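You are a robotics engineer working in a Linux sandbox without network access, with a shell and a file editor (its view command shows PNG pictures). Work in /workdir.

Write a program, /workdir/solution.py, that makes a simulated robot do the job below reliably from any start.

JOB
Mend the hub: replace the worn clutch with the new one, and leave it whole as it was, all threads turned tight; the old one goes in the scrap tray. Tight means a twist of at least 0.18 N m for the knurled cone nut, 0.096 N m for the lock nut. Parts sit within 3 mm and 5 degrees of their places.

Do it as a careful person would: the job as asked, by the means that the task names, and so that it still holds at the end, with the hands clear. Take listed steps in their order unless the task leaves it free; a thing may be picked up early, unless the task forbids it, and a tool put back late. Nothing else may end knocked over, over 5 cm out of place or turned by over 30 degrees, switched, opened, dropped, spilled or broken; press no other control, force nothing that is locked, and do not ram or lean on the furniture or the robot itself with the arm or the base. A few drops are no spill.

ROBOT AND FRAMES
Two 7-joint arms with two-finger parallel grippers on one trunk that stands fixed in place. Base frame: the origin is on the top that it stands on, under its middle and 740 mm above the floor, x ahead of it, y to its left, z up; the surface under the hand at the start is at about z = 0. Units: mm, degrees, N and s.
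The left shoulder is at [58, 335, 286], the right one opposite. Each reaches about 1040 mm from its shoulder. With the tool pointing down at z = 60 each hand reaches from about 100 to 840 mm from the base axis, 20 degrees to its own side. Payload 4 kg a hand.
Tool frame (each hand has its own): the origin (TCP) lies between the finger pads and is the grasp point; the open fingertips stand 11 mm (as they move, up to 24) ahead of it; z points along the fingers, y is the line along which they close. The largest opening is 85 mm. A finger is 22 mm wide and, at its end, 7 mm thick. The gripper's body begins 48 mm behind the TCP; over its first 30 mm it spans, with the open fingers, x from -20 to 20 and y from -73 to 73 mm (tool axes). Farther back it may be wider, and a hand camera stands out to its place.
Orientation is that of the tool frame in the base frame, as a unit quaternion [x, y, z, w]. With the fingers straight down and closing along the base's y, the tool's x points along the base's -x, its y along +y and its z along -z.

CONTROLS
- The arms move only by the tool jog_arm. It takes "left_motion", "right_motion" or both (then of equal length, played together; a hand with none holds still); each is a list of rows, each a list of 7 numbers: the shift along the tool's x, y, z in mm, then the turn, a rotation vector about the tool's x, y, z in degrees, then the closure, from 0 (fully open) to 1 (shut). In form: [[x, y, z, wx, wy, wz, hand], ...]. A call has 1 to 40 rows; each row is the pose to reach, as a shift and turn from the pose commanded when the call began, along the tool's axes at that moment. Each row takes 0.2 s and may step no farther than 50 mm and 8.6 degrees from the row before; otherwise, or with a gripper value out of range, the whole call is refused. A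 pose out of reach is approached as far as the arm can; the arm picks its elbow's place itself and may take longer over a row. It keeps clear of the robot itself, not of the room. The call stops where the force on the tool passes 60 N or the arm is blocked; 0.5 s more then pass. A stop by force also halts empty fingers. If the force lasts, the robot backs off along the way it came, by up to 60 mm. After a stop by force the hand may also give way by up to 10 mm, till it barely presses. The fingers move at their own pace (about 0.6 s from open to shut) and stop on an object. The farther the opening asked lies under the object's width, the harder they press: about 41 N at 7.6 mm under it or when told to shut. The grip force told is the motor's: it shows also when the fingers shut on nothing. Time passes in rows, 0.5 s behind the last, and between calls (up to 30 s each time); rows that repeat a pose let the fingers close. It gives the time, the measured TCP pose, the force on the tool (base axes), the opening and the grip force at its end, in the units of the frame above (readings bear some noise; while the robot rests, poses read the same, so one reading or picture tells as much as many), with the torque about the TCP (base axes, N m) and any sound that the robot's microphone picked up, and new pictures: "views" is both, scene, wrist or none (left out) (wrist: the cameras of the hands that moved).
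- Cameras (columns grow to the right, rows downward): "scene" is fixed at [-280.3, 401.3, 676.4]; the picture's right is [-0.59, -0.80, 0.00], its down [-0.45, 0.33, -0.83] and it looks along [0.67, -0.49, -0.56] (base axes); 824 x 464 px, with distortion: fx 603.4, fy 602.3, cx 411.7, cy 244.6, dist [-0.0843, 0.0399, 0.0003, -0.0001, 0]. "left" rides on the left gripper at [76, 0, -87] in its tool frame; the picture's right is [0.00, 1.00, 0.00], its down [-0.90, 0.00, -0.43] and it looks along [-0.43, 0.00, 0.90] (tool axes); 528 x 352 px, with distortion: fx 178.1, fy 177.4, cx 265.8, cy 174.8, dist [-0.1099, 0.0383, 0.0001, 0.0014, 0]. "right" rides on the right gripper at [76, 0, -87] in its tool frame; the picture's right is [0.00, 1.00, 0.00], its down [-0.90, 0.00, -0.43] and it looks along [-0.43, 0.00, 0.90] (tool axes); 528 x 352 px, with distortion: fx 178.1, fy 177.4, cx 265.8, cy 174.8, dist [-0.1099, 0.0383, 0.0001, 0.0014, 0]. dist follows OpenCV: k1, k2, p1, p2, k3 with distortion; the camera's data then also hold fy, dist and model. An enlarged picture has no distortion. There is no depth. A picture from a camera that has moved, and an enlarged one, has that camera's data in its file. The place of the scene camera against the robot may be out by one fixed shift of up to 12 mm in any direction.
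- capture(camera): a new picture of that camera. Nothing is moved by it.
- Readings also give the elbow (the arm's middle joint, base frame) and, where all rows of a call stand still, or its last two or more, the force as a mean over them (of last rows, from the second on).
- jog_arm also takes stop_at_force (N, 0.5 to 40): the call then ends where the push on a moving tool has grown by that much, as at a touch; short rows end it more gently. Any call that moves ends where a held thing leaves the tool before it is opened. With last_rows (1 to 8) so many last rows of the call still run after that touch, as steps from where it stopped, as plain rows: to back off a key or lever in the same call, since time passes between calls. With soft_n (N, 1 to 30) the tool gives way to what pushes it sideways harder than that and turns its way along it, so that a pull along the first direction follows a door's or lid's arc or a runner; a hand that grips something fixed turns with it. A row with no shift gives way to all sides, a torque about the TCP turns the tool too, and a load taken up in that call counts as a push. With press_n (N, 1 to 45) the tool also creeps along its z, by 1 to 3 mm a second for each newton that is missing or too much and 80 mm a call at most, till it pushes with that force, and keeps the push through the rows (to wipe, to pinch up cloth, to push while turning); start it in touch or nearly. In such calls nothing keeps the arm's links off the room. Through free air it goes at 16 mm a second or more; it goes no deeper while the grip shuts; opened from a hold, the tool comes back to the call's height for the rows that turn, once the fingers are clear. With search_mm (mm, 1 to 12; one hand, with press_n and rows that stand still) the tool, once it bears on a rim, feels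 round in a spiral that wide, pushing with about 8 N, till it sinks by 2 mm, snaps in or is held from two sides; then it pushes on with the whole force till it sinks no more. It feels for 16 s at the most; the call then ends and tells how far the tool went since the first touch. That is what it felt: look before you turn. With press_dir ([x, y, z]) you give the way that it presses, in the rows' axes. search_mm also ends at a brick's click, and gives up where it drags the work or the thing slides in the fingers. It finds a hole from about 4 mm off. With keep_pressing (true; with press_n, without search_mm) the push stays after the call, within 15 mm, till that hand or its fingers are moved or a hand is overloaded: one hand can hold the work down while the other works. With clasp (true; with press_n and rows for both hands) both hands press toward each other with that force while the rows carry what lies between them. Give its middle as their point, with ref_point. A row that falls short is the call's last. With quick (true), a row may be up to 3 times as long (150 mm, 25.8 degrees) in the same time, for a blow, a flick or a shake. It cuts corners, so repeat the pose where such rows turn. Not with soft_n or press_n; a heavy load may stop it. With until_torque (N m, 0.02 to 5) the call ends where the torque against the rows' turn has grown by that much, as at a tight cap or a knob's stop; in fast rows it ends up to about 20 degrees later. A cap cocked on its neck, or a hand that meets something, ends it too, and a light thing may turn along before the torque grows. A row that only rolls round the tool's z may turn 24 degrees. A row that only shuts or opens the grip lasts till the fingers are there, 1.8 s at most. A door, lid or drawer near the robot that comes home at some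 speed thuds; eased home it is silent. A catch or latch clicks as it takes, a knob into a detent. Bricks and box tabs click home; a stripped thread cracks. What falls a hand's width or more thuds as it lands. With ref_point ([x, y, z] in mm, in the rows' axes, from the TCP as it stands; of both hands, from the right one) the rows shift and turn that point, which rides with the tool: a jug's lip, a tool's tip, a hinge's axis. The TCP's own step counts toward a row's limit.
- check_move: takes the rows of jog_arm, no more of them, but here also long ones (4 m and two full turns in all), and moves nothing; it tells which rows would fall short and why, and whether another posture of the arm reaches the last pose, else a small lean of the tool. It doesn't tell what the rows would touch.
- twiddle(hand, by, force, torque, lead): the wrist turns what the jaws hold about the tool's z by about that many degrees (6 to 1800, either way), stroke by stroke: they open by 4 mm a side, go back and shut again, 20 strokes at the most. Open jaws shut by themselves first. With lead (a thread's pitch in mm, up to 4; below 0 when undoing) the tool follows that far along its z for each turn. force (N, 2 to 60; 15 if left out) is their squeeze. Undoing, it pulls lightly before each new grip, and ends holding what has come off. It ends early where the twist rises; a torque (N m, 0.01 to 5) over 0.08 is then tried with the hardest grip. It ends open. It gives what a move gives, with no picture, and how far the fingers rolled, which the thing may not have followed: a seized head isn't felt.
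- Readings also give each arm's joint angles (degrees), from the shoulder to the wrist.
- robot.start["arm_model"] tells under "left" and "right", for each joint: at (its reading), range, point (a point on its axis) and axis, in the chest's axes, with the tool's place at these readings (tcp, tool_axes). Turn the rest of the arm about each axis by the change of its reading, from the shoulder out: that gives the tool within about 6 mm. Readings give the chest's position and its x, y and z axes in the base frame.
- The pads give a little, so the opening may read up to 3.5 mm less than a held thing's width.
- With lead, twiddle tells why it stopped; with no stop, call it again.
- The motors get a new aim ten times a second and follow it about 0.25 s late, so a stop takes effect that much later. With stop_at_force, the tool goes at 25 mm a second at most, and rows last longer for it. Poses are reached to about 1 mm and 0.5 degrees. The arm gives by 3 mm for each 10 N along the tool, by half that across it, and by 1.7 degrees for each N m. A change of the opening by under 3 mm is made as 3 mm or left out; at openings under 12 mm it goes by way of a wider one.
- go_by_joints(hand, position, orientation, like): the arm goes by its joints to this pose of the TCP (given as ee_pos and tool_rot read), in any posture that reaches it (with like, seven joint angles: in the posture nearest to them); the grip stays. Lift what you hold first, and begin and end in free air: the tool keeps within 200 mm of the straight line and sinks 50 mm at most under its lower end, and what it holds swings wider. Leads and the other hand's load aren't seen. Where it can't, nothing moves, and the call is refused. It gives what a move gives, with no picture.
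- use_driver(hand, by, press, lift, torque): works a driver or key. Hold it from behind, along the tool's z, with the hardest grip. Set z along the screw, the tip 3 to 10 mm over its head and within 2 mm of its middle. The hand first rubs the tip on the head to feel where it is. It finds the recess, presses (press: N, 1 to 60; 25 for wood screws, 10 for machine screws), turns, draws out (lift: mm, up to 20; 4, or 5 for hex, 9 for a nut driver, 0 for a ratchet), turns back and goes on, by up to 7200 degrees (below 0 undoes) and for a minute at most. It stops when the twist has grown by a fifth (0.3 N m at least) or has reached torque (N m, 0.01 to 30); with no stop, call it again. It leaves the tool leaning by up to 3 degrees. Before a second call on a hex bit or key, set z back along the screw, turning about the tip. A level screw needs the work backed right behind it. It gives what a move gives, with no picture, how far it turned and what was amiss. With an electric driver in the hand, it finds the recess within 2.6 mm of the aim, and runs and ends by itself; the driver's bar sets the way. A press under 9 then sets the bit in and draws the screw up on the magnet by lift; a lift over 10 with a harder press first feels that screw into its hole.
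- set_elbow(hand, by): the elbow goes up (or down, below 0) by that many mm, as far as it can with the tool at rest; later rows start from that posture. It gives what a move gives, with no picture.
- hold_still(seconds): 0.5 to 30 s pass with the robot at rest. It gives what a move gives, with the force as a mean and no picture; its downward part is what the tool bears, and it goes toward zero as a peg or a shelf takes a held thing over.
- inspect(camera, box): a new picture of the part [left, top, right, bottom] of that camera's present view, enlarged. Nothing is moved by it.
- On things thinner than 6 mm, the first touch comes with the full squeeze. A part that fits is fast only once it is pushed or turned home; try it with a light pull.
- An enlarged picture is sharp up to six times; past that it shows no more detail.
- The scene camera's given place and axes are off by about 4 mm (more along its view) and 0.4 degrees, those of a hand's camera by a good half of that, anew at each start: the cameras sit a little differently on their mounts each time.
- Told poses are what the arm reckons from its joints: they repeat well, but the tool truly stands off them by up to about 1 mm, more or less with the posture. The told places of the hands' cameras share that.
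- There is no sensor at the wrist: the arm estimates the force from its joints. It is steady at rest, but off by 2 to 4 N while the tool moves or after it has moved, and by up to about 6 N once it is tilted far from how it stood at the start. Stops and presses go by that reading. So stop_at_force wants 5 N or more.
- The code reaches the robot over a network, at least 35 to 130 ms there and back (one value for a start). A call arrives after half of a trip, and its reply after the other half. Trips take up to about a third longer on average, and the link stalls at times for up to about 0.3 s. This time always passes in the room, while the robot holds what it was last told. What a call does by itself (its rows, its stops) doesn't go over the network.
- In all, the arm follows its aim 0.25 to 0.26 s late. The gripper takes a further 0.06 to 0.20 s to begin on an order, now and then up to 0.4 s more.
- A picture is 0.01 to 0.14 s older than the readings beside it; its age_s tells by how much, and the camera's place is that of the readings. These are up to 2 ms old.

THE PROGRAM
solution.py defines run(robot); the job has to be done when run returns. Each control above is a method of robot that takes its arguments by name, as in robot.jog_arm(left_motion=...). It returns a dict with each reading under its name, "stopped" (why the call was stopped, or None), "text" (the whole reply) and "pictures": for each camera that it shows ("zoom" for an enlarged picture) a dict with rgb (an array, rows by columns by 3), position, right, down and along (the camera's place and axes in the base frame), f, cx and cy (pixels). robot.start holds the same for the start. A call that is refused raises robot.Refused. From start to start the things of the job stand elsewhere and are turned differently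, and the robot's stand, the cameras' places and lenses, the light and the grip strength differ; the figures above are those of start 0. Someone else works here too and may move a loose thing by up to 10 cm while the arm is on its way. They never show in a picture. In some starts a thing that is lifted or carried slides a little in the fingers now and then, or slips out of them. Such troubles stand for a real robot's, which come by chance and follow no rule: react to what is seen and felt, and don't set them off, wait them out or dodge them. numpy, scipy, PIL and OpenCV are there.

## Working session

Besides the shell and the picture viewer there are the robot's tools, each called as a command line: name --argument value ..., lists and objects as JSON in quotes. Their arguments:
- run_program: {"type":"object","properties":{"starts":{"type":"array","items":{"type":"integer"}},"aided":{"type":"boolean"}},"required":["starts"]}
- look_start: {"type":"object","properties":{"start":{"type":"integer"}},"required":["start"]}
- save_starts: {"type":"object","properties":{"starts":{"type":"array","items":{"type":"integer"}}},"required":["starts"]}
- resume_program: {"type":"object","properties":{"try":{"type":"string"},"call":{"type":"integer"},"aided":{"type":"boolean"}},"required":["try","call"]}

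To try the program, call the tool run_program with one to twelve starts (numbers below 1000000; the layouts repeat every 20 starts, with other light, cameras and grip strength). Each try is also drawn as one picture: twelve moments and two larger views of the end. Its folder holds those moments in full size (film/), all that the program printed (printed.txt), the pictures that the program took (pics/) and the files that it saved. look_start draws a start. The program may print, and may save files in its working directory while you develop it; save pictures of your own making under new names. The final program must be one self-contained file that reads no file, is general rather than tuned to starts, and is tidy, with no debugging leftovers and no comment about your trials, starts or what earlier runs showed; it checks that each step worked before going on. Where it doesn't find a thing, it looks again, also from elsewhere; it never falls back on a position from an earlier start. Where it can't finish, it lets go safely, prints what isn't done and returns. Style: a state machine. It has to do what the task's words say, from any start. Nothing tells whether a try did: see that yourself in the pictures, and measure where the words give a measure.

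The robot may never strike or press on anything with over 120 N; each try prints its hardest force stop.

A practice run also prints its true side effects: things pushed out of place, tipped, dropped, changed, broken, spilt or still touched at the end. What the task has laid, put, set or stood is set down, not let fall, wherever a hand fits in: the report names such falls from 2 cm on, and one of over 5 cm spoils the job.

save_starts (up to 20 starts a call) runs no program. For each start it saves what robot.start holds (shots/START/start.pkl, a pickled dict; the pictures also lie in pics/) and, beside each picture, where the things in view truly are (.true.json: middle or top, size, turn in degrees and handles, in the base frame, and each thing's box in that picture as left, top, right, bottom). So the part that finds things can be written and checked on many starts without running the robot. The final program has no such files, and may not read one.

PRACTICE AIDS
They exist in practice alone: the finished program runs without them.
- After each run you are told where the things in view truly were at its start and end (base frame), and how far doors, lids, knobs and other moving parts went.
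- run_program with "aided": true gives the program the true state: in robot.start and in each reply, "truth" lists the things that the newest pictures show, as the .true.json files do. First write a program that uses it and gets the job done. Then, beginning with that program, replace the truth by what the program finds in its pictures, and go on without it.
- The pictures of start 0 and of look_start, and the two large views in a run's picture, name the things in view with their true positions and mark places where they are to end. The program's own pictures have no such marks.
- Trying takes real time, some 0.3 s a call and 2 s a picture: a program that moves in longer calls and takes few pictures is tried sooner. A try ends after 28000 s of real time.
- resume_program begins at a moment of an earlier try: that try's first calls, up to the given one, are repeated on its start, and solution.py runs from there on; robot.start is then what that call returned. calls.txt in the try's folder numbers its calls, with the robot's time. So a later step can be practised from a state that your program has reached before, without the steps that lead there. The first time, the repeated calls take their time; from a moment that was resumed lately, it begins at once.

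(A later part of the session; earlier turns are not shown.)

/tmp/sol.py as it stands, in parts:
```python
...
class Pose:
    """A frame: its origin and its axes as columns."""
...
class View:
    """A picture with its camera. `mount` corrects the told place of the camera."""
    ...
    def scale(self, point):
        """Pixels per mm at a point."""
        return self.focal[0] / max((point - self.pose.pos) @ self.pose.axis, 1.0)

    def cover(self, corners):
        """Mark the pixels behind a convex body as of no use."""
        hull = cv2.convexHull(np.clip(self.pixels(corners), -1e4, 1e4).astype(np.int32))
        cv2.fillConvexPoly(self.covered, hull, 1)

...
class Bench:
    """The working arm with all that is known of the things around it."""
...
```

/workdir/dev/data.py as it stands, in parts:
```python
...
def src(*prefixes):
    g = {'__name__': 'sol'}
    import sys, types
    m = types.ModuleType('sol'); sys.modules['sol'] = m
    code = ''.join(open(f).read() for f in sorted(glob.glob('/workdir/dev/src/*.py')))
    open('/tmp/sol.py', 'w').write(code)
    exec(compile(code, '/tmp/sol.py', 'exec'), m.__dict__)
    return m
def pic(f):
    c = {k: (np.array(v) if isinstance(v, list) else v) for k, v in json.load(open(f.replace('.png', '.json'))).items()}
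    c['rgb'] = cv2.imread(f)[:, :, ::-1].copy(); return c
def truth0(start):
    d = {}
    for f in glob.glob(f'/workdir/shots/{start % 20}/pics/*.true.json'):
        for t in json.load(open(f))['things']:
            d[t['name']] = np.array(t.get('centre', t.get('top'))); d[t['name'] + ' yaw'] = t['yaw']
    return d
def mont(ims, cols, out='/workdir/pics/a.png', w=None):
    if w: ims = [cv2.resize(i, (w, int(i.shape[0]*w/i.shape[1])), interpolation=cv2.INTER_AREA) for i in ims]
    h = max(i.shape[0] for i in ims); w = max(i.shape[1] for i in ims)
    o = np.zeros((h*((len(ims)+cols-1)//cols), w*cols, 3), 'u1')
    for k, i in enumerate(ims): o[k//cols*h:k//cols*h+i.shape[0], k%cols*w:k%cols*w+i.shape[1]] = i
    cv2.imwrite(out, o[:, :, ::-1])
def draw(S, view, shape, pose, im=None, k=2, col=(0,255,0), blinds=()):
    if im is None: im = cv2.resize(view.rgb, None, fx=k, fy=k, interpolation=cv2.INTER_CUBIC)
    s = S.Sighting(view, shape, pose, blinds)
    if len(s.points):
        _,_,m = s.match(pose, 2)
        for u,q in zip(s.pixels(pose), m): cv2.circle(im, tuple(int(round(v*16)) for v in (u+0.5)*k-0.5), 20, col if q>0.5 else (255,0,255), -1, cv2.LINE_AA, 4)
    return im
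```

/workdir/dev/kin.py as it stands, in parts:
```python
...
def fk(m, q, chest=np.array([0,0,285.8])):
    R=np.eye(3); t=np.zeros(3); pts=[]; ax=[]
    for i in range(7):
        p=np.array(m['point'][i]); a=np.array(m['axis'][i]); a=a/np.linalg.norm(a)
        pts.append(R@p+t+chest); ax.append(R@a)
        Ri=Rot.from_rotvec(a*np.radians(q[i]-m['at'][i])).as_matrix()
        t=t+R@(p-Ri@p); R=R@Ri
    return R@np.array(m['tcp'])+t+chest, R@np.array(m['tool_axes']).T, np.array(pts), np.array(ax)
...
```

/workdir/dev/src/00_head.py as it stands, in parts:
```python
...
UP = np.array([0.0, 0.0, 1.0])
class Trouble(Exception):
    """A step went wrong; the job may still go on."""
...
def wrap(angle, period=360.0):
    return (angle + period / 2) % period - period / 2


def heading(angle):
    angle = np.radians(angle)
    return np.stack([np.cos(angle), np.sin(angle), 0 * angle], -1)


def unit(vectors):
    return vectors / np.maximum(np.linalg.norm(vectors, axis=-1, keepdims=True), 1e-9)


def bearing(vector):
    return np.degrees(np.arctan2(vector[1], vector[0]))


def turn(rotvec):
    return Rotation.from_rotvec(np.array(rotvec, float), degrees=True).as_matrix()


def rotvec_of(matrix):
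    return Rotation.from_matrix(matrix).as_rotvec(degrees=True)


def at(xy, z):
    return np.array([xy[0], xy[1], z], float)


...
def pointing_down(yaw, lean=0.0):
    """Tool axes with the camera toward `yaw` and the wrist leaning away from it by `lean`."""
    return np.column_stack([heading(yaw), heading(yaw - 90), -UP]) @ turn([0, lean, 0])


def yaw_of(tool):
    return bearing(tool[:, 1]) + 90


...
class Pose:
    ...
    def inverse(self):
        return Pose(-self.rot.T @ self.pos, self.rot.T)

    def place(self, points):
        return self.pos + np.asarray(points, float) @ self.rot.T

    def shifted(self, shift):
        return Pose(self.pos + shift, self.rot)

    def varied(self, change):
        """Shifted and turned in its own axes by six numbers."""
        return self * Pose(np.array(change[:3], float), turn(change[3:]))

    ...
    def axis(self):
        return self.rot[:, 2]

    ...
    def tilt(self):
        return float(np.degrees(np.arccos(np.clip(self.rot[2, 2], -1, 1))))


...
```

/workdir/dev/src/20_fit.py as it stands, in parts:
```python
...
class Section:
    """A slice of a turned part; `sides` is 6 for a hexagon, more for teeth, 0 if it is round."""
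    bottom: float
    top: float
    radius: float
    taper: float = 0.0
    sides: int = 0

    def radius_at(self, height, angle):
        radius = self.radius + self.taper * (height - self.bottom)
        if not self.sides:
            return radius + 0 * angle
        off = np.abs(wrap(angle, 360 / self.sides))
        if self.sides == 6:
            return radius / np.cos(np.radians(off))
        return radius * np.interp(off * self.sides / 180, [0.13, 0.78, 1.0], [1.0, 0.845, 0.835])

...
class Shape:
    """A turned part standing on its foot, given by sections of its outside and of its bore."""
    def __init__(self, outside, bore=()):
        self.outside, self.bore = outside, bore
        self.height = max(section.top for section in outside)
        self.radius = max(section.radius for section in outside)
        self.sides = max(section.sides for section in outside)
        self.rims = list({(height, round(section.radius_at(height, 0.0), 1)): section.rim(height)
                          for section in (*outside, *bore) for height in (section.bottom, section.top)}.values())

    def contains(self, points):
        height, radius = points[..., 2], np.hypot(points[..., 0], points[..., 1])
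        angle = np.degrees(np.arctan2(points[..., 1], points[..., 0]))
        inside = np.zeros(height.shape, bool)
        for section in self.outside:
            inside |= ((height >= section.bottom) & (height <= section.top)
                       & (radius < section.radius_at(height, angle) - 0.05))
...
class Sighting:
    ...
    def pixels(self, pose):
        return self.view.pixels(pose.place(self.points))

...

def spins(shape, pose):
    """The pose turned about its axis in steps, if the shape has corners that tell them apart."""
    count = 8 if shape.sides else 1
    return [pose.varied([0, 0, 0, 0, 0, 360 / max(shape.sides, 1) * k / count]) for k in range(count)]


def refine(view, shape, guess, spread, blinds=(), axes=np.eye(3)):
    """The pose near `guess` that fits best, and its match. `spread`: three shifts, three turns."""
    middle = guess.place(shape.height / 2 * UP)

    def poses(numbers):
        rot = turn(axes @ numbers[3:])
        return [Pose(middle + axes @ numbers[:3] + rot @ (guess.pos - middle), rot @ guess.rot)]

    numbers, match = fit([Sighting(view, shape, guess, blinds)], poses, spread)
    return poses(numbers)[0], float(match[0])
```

```bash
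cd /workdir; cat >> dev/data.py <<'E'
def picmap(run):
    calls=[int(l.split()[0].strip(':.')) for l in open(f'/workdir/runs/{run}/calls.txt') if 'inspect' in l or 'capture' in l]
    pics=sorted((f for f in glob.glob(f'/workdir/runs/{run}/pics/*.png') if not os.path.basename(f).startswith('000')), key=lambda f:int(os.path.basename(f).split('_')[0]))
    assert len(calls)==len(pics),(len(calls),len(pics))
    return dict(zip(calls,pics))
def recs(S,run):
    M=picmap(run); R=pickle.load(open(f'/workdir/runs/{run}/rec.pkl','rb'))
    for r in R: r['file']=M.get(r['call']); r['pose']=S.Pose(r['pos'],r['rot']); r['run']=run
    return R
def view_of(S,r):
    v=S.View(pic(r['file'])); v.pose=S.Pose(*r['cam']); v.covered=np.unpackbits(r['covered'])[:v.covered.size].reshape(v.covered.shape); return v
E
cat > dev/x2.py <<'E'
import sys; sys.path.insert(0,'dev')
from data import *
S=src()
ims=[]
P={p.name:p for p in (*S.MENDED,S.WORN_CLUTCH)}
for run,want in (('014_start20',[('cone nut','table'),('cone nut','hub'),('cone nut','held')]),('014_start27',[('cone nut','table'),('cone nut','hub'),('lock nut','table')])):
    R=recs(S,run)
    for name,kind in want:
        r=[r for r in R if r['part']==name and r['kind']==kind][-1]
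        v=view_of(S,r)
        im=v.rgb.copy()
        if run!='014_start20': im=draw(S,v,P[name].shape,r['pose'],k=1)
        ims.append(im[30:-30,100:-100])
mont(ims,3)
E
python3 dev/x2.py
```

```text
(no output)
```

View /workdir/pics/a.png

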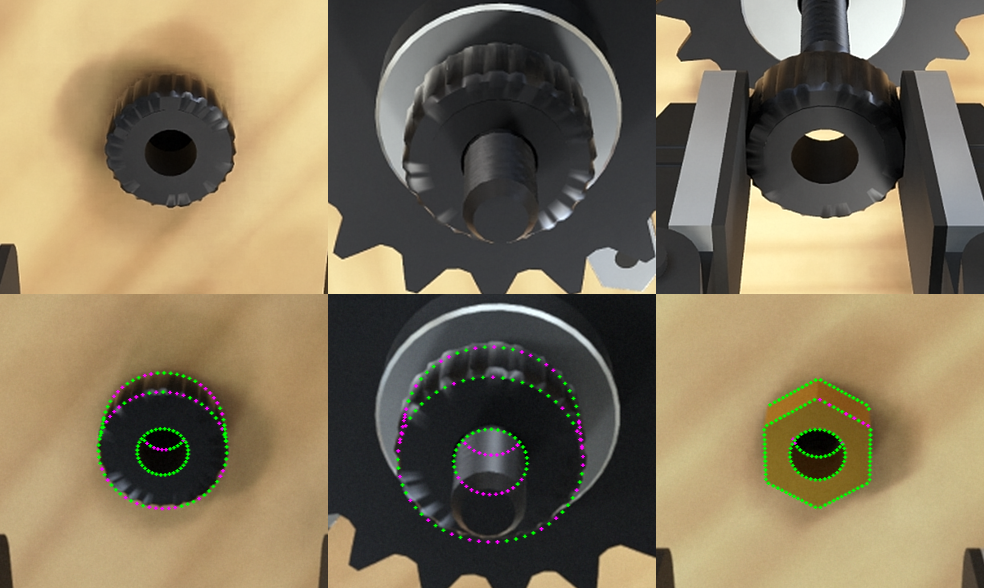

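```bash
cd /workdir; awk '/STATE search_for/{n++} n>=1&&n<=2' runs/014_start24/log.txt | grep -E "SEE|STATE|check|TROUBLE" | head -34 | cut -c1-150; python3 -c "
import json;print(json.load(open('shots/0/pics/000_scene.true.json'))['things'][:2])"; python3 - <<'E'
import sys; sys.path.insert(0,'dev')
from data import *
for s in range(20):
    t=truth0(s); print(s,'hub',t.get('lock nut',t.get('hub shell'))[:2],'clutch',t.get('clutch',np.zeros(2))[:2],'tray',t.get('scrap tray',np.zeros(2))[:2], 'leaf',t.get('hub leaflet',np.zeros(2))[:2])
E
```

```text
STATE search_for #42 t=60 stack=5 held=None
   #48 SEE new clutch table m=0.15 [ 189.9 -285.9   12. ] tilt=0.0 spin=0 err=[ 186.9 -405.9    0. ] ttilt=0 tyaw=82.0 
   #53 SEE new clutch table m=0.17 [ 195.6 -206.9   12. ] tilt=0.0 spin=0 err=[ 192.6 -326.9   -0. ] ttilt=0 tyaw=82.0 
  #54 check : row 3, 4 (row 3: joint 4 at its end (1 is at the shoulder); short by 2.0 mm and 4.0 degrees; another posture of the arm reaches the last
   #60 SEE new clutch table m=0.17 [ 292.3 -290.3   12. ] tilt=0.0 spin=0 err=[ 289.3 -410.3    0. ] ttilt=0 tyaw=82.0 
   #65 SEE new clutch table m=0.17 [ 295.1 -210.8   12. ] tilt=0.0 spin=-0 err=[ 292.1 -330.8   -0. ] ttilt=0 tyaw=82.0 
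   #70 SEE new clutch table m=0.09 [132.6  36.6  12. ] tilt=0.0 spin=0 err=[129.6 -83.4   0. ] ttilt=0 tyaw=82.0 
   #75 SEE new clutch table m=0.22 [133.4 160.4  12. ] tilt=0.0 spin=0 err=[130.4  40.4  -0. ] ttilt=0 tyaw=82.0 
   #98 SEE new clutch table m=0.15 [ 189.5 -285.3   12. ] tilt=0.0 spin=0 err=[ 186.5 -405.3    0. ] ttilt=0 tyaw=82.0 
   #103 SEE new clutch table m=0.17 [ 195.4 -207.1   12. ] tilt=0.0 spin=0 err=[ 192.4 -327.1   -0. ] ttilt=0 tyaw=82.0 
   #108 SEE new clutch table m=0.17 [ 295.4 -212.    12. ] tilt=0.0 spin=-0 err=[ 292.4 -332.    -0. ] ttilt=0 tyaw=82.0 
   #113 SEE new clutch table m=0.16 [ 292.1 -290.2   12. ] tilt=0.0 spin=0 err=[ 289.1 -410.2   -0. ] ttilt=0 tyaw=82.0 
   #118 SEE new clutch table m=0.11 [133.   35.8  12. ] tilt=0.0 spin=0 err=[130.  -84.2  -0. ] ttilt=0 tyaw=82.0 
   #123 SEE new clutch table m=0.13 [326.1 -99.6  12. ] tilt=0.0 spin=0 err=[ 323.1 -219.6   -0. ] ttilt=0 tyaw=82.0 
TROUBLE search_for the new clutch isn't in sight
STATE recover #126 t=134 stack=5 held=None
STATE search_for #128 t=137 stack=5 held=None
   #134 SEE new clutch table m=0.17 [ 189.8 -285.5   12. ] tilt=0.0 spin=0 err=[ 186.8 -405.5    0. ] ttilt=0 tyaw=82.0 
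   #139 SEE new clutch table m=0.17 [ 195.6 -205.7   12. ] tilt=0.0 spin=-0 err=[ 192.6 -325.7   -0. ] ttilt=0 tyaw=82.0 
   #144 SEE new clutch table m=0.15 [ 295.  -210.8   12. ] tilt=0.0 spin=-0 err=[ 292.  -330.8    0. ] ttilt=0 tyaw=82.0 
   #149 SEE new clutch table m=0.17 [ 292.1 -290.    12. ] tilt=0.0 spin=0 err=[ 289.1 -410.    -0. ] ttilt=0 tyaw=82.0 
  #150 check : row 4, 5 (row 4: the arm would meet the robot's body; short by 216.0 mm and 0.0 degrees; another posture of the arm reaches the last po
   #158 SEE new clutch table m=0.52 [  3.9 118.   12.2] tilt=0.0 spin=-0 err=[ 0.9 -2.   0.2] ttilt=0 tyaw=82.0 
STATE unscrew #158 t=164 stack=5 held=None
   #164 SEE lock nut hub m=0.90 [110.2  98.8 146.1] tilt=0.1 spin=30 err=[ 0.2 -1.2  1.1] ttilt=0 tyaw=-90.0 
   #176 SEE lock nut held m=0.85 [110.3  98.6 152. ] tilt=0.2 spin=149 err=[ 0.3 -1.4  0. ] ttilt=0 tyaw=29.0 hold[-1.   0.  21.3] seen-hold=[-0.3  1.
STATE set_down #177 t=266 stack=4 held=lock nut
   #183 SEE lock nut held m=0.93 [200.6 -41.5  36.3] tilt=0.5 spin=129 err=[ 0.6 -1.5  0.3] ttilt=0 tyaw=9.0 hold[-1.   0.  21.3] seen-hold=[-0.3  1.1
   #188 SEE lock nut table m=0.89 [200.4 -40.6   5.6] tilt=0.0 spin=129 err=[ 0.4 -0.6  0.6] ttilt=0 tyaw=9.0 
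STATE unscrew #188 t=277 stack=4 held=None
   #193 SEE cone nut hub m=0.34 [109.5  99.5 134. ] tilt=0.0 spin=-0 err=[-0.5 -0.5  0. ] ttilt=0 tyaw=-90.0 
   #205 SEE cone nut held m=0.30 [110.4  98.1 139.7] tilt=0.4 spin=174 err=[ 0.4 -1.9 -0.3] ttilt=0 tyaw=-17.0 hold[-1.1  0.  20.2] seen-hold=[-0.8  0
STATE set_down #206 t=374 stack=3 held=cone nut
   #212 SEE cone nut held m=0.49 [210.9 259.1  35.6] tilt=2.1 spin=170 err=[-0.1 -1.9 -0.4] ttilt=0 tyaw=-21.0 hold[-1.1  0.  20.2] seen-hold=[-1.2  0
[{'name': 'clutch', 'centre': [261.0, -106.0, 12.0], 'size': [33.0, 31.0, 24.0], 'yaw': -33.0, 'tilt': 0, 'foot_top_z': [0.0, 24.0], 'box': [458, 318, 478, 341]}, {'name': 'hub shell', 'centre': [210.0, 100.0, 74.0], 'size': [61.0, 61.0, 74.0], 'yaw': -90.0, 'tilt': 0, 'foot_top_z': [37.0, 111.0], 'box': [357, 364, 403, 409]}]
0 hub [210. 100.] clutch [ 261. -106.] tray [ 451. -271.] leaf [453. 120.]
1 hub [210.  50.] clutch [307. 105.] tray [ 306. -294.] leaf [495. 135.]
2 hub [160. 100.] clutch [114. -71.] tray [ 330. -256.] leaf [451. 248.]
3 hub [210. 100.] clutch [342.  27.] tray [ 317. -136.] leaf [518. 206.]
4 hub [110. 100.] clutch [  3. 120.] tray [ 243. -248.] leaf [407.  98.]
5 hub [210.  50.] clutch [ 99. -25.] tray [ 214. -164.] leaf [467. 143.]
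6 hub [210. 100.] clutch [368. 107.] tray [ 430. -234.] leaf [547. 157.]
7 hub [450.  90.] clutch [425. 210.] tray [ 100. -127.] leaf [ 533. -178.]
8 hub [160. 150.] clutch [256.  -4.] tray [ 396. -165.] leaf [431. 242.]
9 hub [210. 100.] clutch [223. -26.] tray [ 258. -286.] leaf [464.  97.]
10 hub [210.   0.] clutch [292.  28.] tray [ 334. -187.] leaf [475. 141.]
11 hub [160. 100.] clutch [166. -62.] tray [ 201. -252.] leaf [438. 129.]
12 hub [210.  50.] clutch [299.  56.] tray [ 322. -371.] leaf [490.  29.]
13 hub [450.  90.] clutch [160.  36.] tray [295. 216.] leaf [ 543. -152.]
14 hub [210.  50.] clutch [ 203. -168.] tray [ 450. -242.] leaf [430. 201.]
15 hub [210.   0.] clutch [ 235. -133.] tray [ 387. -244.] leaf [415.  75.]
16 hub [210. 100.] clutch [ 367. -132.] tray [ 368. -232.] leaf [530.  73.]
17 hub [160. 100.] clutch [ 90. -49.] tray [ 290. -284.] leaf [439. 225.]
18 hub [210. 100.] clutch [119.  84.] tray [ 320. -299.] leaf [423. 297.]
19 hub [160. 150.] clutch [275.  36.] tray [ 242. -174.] leaf [426. 311.]
```

```bash
cd /workdir; cp -r dev/src dev/src_v1
python3 - <<'E'
import re
p='dev/src/20_fit.py'; s=open(p).read()
s=s.replace('''    """A slice of a turned part; `sides` is 6 for a hexagon, more for teeth, 0 if it is round."""''','''    """A slice of a turned part; `sides` is 6 for a hexagon, more for teeth, 0 if it is round.

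    A flat, or a gap between teeth, faces along x.
    """''')
s=s.replace("np.interp(off * self.sides / 180, [0.13, 0.78, 1.0], [1.0, 0.845, 0.835])","np.interp(off * self.sides / 180, [0.0, 0.22, 0.87], [0.835, 0.845, 1.0])")
s=s.replace('''                          for section in (*outside, *bore) for height in (section.bottom, section.top)}.values())
''','''                          for section in (*outside, *bore) for height in (section.bottom, section.top)}.values())
        self.corners = np.concatenate([points for points, _ in self.rims])
        self.middle = self.height / 2 * UP

    def resting(self, place, rot):
        """The pose with these axes in which it touches the level of `place`, its middle right above."""
        return Pose(place - at(rot @ self.middle, (self.corners @ rot[2]).min()), rot)
''')
old=s[s.index("def spins("):s.index("def refine(")]
s=s.replace(old,'''def spins(shape, pose):
    """The pose turned about its axis in steps, if it stands on an end and has corners."""
    if not (shape.sides and pose.on_end):
        return [pose]
    return [pose.varied([0, 0, 0, 0, 0, 360 / shape.sides * k / 8]) for k in range(-4, 4)]


''')
s=s.replace("middle = guess.place(shape.height / 2 * UP)","middle = guess.place(shape.middle)")
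open(p,'w').write(s)
p='dev/src/00_head.py'; s=open(p).read()
s=s.replace('''        return float(np.degrees(np.arccos(np.clip(self.rot[2, 2], -1, 1))))
''','''        return angle_between(self.axis, UP)

    @property
    def on_end(self):
        return abs(self.axis[2]) > 0.95

    def near(self, other, shift, angle):
        return (np.linalg.norm(self.pos - other.pos) < shift
                and np.linalg.norm(rotvec_of(self.rot.T @ other.rot)) < angle)
''')
s=s.replace('''def turn(rotvec):''','''def angle_between(a, b):
    return float(np.degrees(np.arccos(np.clip(unit(a) @ unit(b), -1, 1))))


def turn(rotvec):''')
open(p,'w').write(s)
E
cat > dev/src/25_parts.py <<'E'
# ---------------------------------------------------------------- the hand and the hub's parts

FULL_OPENING = 85.0
CAMERA = np.array([76.0, 0.0, -87.0])
LEANS = (-42.0, 72.0)


def fingertip(width):
    """How far the fingertips stand ahead of the TCP; the fingers swing on 57 mm links."""
    return np.sqrt(57.15 ** 2 - (width / 2 - 5.5) ** 2) - 33.15


def hand_balls(width):
    """Balls (x, y, z, radius) in the tool frame that fill the hand and the wrist."""
    half = width / 2
    fingers = [(x, side * y, z, radius) for side in (-1, 1) for x, y, z, radius in (
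        (-6, half + 4, fingertip(width) - 6, 6), (6, half + 4, fingertip(width) - 6, 6),
        (0, half + 6, -5, 13), (0, half + 12, -25, 18), (0, 0.5 * half + 28, -60, 26))]
    wrist = [(0, 0, z, 46) for z in range(-100, -330, -45)]
    return np.array(fingers + wrist + [(*CAMERA, 28), (45, 0, -120, 35), (45, 0, -175, 35)], float)


def above(floor, tool, width):
    """The tool's pose, raised as far as it takes to keep the fingertips off that level."""
    lowest = tool.place([(x, 0, fingertip(width)) for x in (-11, 11)])[:, 2].min()
    return tool.shifted(max(floor + 1.5 - lowest, 0) * UP)


@dataclass(frozen=True)
class Grip:
    """A way to hold a part: `point` of the tool lies on its axis, `height` from its foot."""
    width: float
    height: float
    lean: float = 0.0
    point: tuple = (0.0, 0.0, 0.0)

    @property
    def opening(self):
        return min(self.width + 18, FULL_OPENING)

    def tool(self, pose, yaw):
        rot = pointing_down(yaw, self.lean)
        return Pose(pose.place(self.height * UP) - rot @ self.point, rot)


@dataclass(frozen=True, eq=False)
class Part:
    """A loose part of the hub.

    seat: the height of its foot in the hub. grip: how it is held to go on or come off.
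    girth, waists: its width where it is widest, and the highest and lowest place of that.
    tilts: those at which it may come to rest on a table.
    """
    name: str
    shape: Shape
    seat: float
    grip: Grip
    girth: float
    waists: tuple
    tilts: tuple

    @property
    def way_up(self):
        """The tilts at which it may be let go, best first. A disc can't lie on its side; it topples."""
        return (0, 90, 180) if 90 in self.tilts else (0, 70, 180)

    def yaws(self, pose):
        """The tool's yaws at which the fingers meet it squarely while it stands on an end."""
        return pose.spin + 90 + np.arange(0, 360, 360 / (self.shape.sides or 36))

    def grips(self, pose):
        """Ways to take it as it lies, each a grip and its yaws; those that set it upright come first."""
        ways = [self.yaws(pose)] if pose.on_end else [[bearing(pose.axis)], [bearing(-pose.axis)]]
        grips = [(self.grip, ways[0])] if pose.tilt < 15 else []
        for lean in (self.way_up[1] - 110, 0, 35):
            grip = Grip(self.girth, self.waists[pose.tilt > 135], lean, (0, 0, fingertip(self.girth) - 8))
            grips += [(grip, yaws) for yaws in ways]
        return grips


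AXLE_TOP = 154.0
AXLE = Shape([Section(0, AXLE_TOP - 1.5, 4.5), Section(AXLE_TOP - 1.5, AXLE_TOP, 4.5, taper=-1)])
PITCH = 1.0
THREAD = 6 * 360.0

LOCK_NUT = Part(
    "lock nut", Shape([Section(0, 10, 9.5, sides=6)], [Section(0, 10, 5.0)]),
    seat=140, grip=Grip(18.9, 25.8), girth=20.5, waists=(5, 5), tilts=(0, 90))
CONE_NUT = Part(
    "cone nut", Shape([Section(0, 1.3, 9.25), Section(1.3, 12, 12.6)], [Section(0, 12, 5.0)]),
    seat=128, grip=Grip(24.8, 25.8), girth=24.8, waists=(6, 6), tilts=(0, 90, 180))
SPROCKET = Part(
    "sprocket", Shape([Section(0, 15, 12.75), Section(15, 18.5, 21), Section(18.5, 21.5, 38.6, sides=18),
                       Section(21.5, 31.6, 17.5)], [Section(0, 31.6, 5.5)]),
    seat=96, grip=Grip(34.9, 46.5), girth=75.5, waists=(20, 20), tilts=(0, 36, 180))
SHELL = Part(
    "shell", Shape([Section(0, 6, 22.5), Section(6, 9, 30.5), Section(9, 61, 21.5), Section(61, 64, 30.5),
                    Section(64, 73.6, 22.5)],
                   [Section(0, 58, 18.5), Section(58, 72.5, 13.5), Section(72.5, 73.6, 13.5, taper=1)]),
    seat=37, grip=Grip(44.9, 87.5), girth=60.5, waists=(62.5, 7.5), tilts=(0, 90, 180))
# The axle is too long for the hand to reach a clutch from straight above, so the hand leans.
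NEW_CLUTCH, WORN_CLUTCH = (Part(
    name, Shape([Section(0, 13, 16.3), Section(13, 24, 16.3, taper=taper)], [Section(0, 24, 5.5)]),
    seat=67, grip=Grip(31.6, 10, lean=35, point=(-4.5, 0, 19)), girth=31.6, waists=(7, 7), tilts=(0, 90, 107, 180))
    for name, taper in (("new clutch", -0.28), ("worn clutch", -0.38)))
NUTS = (CONE_NUT, LOCK_NUT)
MENDED = (NEW_CLUTCH, SHELL, SPROCKET, CONE_NUT, LOCK_NUT)

TRAY_SIZE, TRAY_RIM, TRAY_FLOOR = np.array([110, 130]), 28.0, 4.0


E
cat > dev/src/40_arm.py <<'E'
# ---------------------------------------------------------------- an arm

UPPER_ARM, FOREARM, HAND = 420.8, 314.4, 309.5
ROLL_RANGE = 155.0


class Arm:
    """One arm. `aim` is the pose last commanded, from which the rows of a call count."""

    def __init__(self, robot, side):
        self.robot, self.side = robot, side
        self.reading = robot.start
        joints = robot.start["arm_model"][side]["point"]
        self.shoulder = at(joints[0], joints[1][2]) + robot.start["chest position"]
        self.aim = self.pose
        self.opening = self.width
        self.loaded = False
        self.roll = self.read("joint angles")[6] * (1 if side == "right" else -1)
        self.roll += wrap(self.roll_of(self.aim) - self.roll)
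        self.lens = dict(robot.start["pictures"][side])
        self.told_mount = self.aim.inverse() * View(self.lens).told
        self.mount = None

    def read(self, name):
        return self.reading[f"{self.side}_{name}"]

    @property
    def pose(self):
        return Pose(np.array(self.read("ee_pos"), float), Rotation.from_quat(self.read("tool_rot")).as_matrix())

    @property
    def width(self):
        return self.read("width")

    @property
    def holds(self):
        return self.read("grip_force") > 4 and self.width > self.opening + 2

    # -- posture

    def azimuth(self, place):
        return bearing(place - self.shoulder)

    def roll_of(self, pose):
        """How far the tool is turned from its camera facing away from the shoulder."""
        roll = wrap(yaw_of(pose.rot) - self.azimuth(pose.pos))
        return roll if abs(roll) <= ROLL_RANGE + 1 else self.roll + wrap(roll - self.roll)

    def over(self, place, height, roll):
        """The tool straight down over a place."""
        return Pose(at(place, height), pointing_down(self.azimuth(at(place, 0)) + roll))

    def joints(self, pose):
        """The right arm's joint angles for a pose, with the elbow straight up."""
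        wrist = pose.place([0, 0, -HAND]) - self.shoulder
        span = np.clip(np.linalg.norm(wrist), 150, UPPER_ARM + FOREARM - 0.1)
        bend = np.arccos((span ** 2 - UPPER_ARM ** 2 - FOREARM ** 2) / (2 * UPPER_ARM * FOREARM))
        lag = np.arctan2(FOREARM * np.sin(bend), UPPER_ARM + FOREARM * np.cos(bend))
        swing, pitch, bend = bearing(wrist), angle_between(wrist, UP) - np.degrees(lag), np.degrees(bend)
        hand = (turn(swing * UP) @ turn([0, pitch + bend, 0])).T @ pose.rot
        twist, roll = -bearing(hand[:, 2]), wrap(bearing(hand[2]))
        return [float(angle) for angle in (swing, pitch, 0, bend, twist, angle_between(hand[:, 2], UP), roll)]

    def reaches(self, pose):
        _, _, _, bend, twist, flex, roll = self.joints(pose)
        return (28 < bend < 141 and abs(twist) < 130 and 20 < flex < 113 and abs(roll) < 162
                and abs(self.roll_of(pose)) <= ROLL_RANGE)

    @property
    def askew(self):
        """Whether the elbow has wandered aside or the wrist has flipped over."""
        joints = self.read("joint angles")
        return abs(joints[2]) > 25 or abs(joints[4]) > 135 or joints[5] < 0

    # -- moving

    def motion(self, rows):
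        return {self.side + "_motion": [[*map(float, shift), *map(float, spin),
                                         float(np.clip(1 - opening / FULL_OPENING, 0, 1))]
                                        for shift, spin, opening in rows]}

    def jog(self, rows, **options):
        """Play rows of (shift, turn, opening); tells whether the last pose was reached."""
        start, (shift, spin, self.opening) = self.aim, rows[-1]
        goal = start.varied([*shift, *spin])
        self.reading = self.robot.jog_arm(**self.motion(rows), **options)
        pose, stopped = self.pose, self.reading["stopped"] or ""
        arrived = not stopped and "press_n" not in options and goal.near(pose, 5, 3)
        if "on the row's line" in stopped:
            along = unit(goal.pos - start.pos)
            self.aim = Pose(start.pos + along * (along @ (pose.pos - start.pos)), goal.rot)
        else:
            self.aim = goal if arrived else pose
        self.roll = self.roll_of(self.aim)
        if self.loaded and not self.holds:
            raise Trouble("the part has left the fingers")
        return arrived

    def rows_to(self, poses):
        """Rows for poses that follow one another; the turn may grow past half a circle."""
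        rows, last = [], np.zeros(3)
        for pose in poses:
            step = self.aim.inverse() * pose
            spin = rotvec_of(step.rot)
            last = min((spin, spin - 360 * unit(spin)), key=lambda other: np.linalg.norm(other - last))
            rows.append((step.pos, last, self.opening))
        return rows

    def way(self, start, goal, stride, swivel=8.2):
        """Poses from `start` to `goal`; the tool turns the way that its wrist has room for."""
        swing = self.azimuth(goal.pos) + self.roll_of(goal) - self.azimuth(start.pos) - self.roll_of(start)
        rest = rotvec_of((turn(swing * UP) @ start.rot).T @ goal.rot)
        length, angle = np.linalg.norm(goal.pos - start.pos), abs(swing) + np.linalg.norm(rest)
        count = int(max(length / stride, angle / swivel)) + 1
        return [Pose(start.pos + share * (goal.pos - start.pos),
                     turn(share * swing * UP) @ start.rot @ turn(share * rest))
                for share in np.arange(1, count + 1) / count]

    def can_pass(self, corners):
        legs = zip([self.aim, *corners], corners)
        poses = [pose for start, goal in legs for pose in self.way(start, goal, 400, 45)]
        return "fall short" not in self.robot.check_move(**self.motion(self.rows_to(poses)))["text"]

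    def move(self, goal, stride=40.0, **options):
        """Go straight to `goal`; tells whether it got there."""
        poses = self.way(self.aim, goal, stride)
        count = 40 if np.allclose(self.aim.rot, goal.rot, atol=0.1) else 18
        return all(self.jog(self.rows_to(poses[k:k + count]), **options) for k in range(0, len(poses), count))

    def go(self, goal, stride=40.0):
        if not self.move(goal, stride):
            raise Trouble(f"the {self.side} arm stopped short: {self.reading['stopped'] or 'no room'}")

    def settle(self, goal):
        """Go to `goal`, and make up for what the readings then still miss."""
        for _ in range(3):
            self.go(goal, stride=15)
            self.rest()
            if goal.near(self.pose, 1.2, 0.7):
                break
            self.aim = self.pose

    def feel(self, goal, force, stride=5.0):
        """Go to `goal` slowly, but stop at a touch; tells whether it got there."""
        return self.move(goal, stride, stop_at_force=force)

    def find_hole(self):
        """Bear down lightly and feel round until the held part sinks."""
        down = (-self.aim.rot[2]).tolist()
        self.jog([((0, 0, 0), (0, 0, 0), self.opening)] * 2, press_n=8, search_mm=5, press_dir=down)

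    def rest(self):
        self.reading = self.robot.hold_still(seconds=0.5)

    def swing(self, goal, joints):
        """Go to `goal` by the joints, into the posture that is nearest to these angles."""
        self.reading = self.robot.go_by_joints(hand=self.side, position=goal.pos.tolist(), like=joints,
                                               orientation=Rotation.from_matrix(goal.rot).as_quat().tolist())
        self.aim = goal if goal.near(self.pose, 3, 2) else self.pose
        self.roll = self.roll_of(self.aim)

    def spin(self, angle):
        """Turn about the tool's z; clockwise from above is positive."""
        count = int(abs(angle) / 23.9) + 1
        if not self.jog([((0, 0, 0), (0, 0, angle * (k + 1) / count), self.opening) for k in range(count)]):
            raise Trouble("the wrist can't turn")

    def fingers(self, opening):
        if abs(opening - self.opening) > 0.5:
            self.jog([((0, 0, 0), (0, 0, 0), min(opening, FULL_OPENING))])

    # -- seeing

    def view(self, picture):
        """A picture of this hand's camera, with the fingers marked."""
        view = View(picture, self.mount)
        tool = view.told * self.told_mount.inverse()
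        half, tip = self.width / 2, fingertip(self.width)
        for side in (-1, 1):
            for xs, ys, zs in (((-12, 12), (half - 0.3, half + 9), (tip - 39, tip + 0.5)),
                               ((-16, 16), (half + 3, half + 26), (-45, tip - 22))):
                view.cover(tool.place([(x, side * y, z) for x in xs for y in ys for z in zs]))
        view.cover(tool.place([(x, y, z) for x in (-22, 22) for y in (-75, 75) for z in (-75, -55)]))
        return view

    def camera(self):
        """This hand's camera as it stands now, without a new picture."""
        told = self.pose * self.told_mount
        right, down, along = told.rot.T
        return self.view({**self.lens, "position": told.pos, "right": right, "down": down, "along": along})

    def capture(self):
        self.rest()
        return self.view(self.robot.capture(camera=self.side)["pictures"][self.side])

    def zoom(self, point, reach):
        """An enlarged picture of all within `reach` of a point."""
        self.rest()
        camera = self.camera()
        half = np.minimum(np.array([1.5, 1.0]) * reach * camera.scale(point), camera.size / 2)
        middle = np.clip(camera.pixels(point), half, camera.size - half)
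        box = [int(round(edge)) for edge in (*(middle - half), *(middle + half))]
        return self.view(self.robot.inspect(camera=self.side, box=box)["pictures"]["zoom"])


E
cat > dev/x3.py <<'E'
import sys; sys.path.insert(0,'dev')
from data import *
import kin
S=src()
class R: start=pickle.load(open('shots/0/start.pkl','rb'))
a=S.Arm(R,'right'); m=R.start['arm_model']['right']
for p,yaw,lean in (((210,100,160),70,0),((210,100,160),170,35),((300,-50,20),-40,70),((300,-50,20),140,70),((300,-50,20),50,70),((450,90,160),-70,0)):
    pose=S.Pose(np.array(p,float),S.pointing_down(yaw,lean)); q=a.joints(pose); P,Rr,_,_=kin.fk(m,q)
    print(np.round(q),a.reaches(pose),P-pose.pos,S.rotvec_of(Rr.T@pose.rot))
for r in (300,400,500,600):
  for lean in (-40,-20,35,70):
    print(r,lean,[int(roll) for roll in range(-150,151,15) if a.reaches(S.Pose(S.at(a.shoulder+r*S.heading(50.),20),S.pointing_down(50+roll,lean)))])
E
python3 dev/x3.py
```

```text
Traceback (most recent call last):
  File "/workdir/dev/x3.py", line 4, in <module>
    S=src()
  File "/workdir/dev/data.py", line 9, in src
    exec(compile(code, '/tmp/sol.py', 'exec'), m.__dict__)
    ~~~~^^^^^^^^^^^^^^^^^^^^^^^^^^^^^^^^^^^^^^^^^^^^^^^^^^
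  File "/tmp/sol.py", line 981, in <module>
    THREAD = THREAD_TURNS * 360.0
             ^^^^^^^^^^^^
NameError: name 'THREAD_TURNS' is not defined
```

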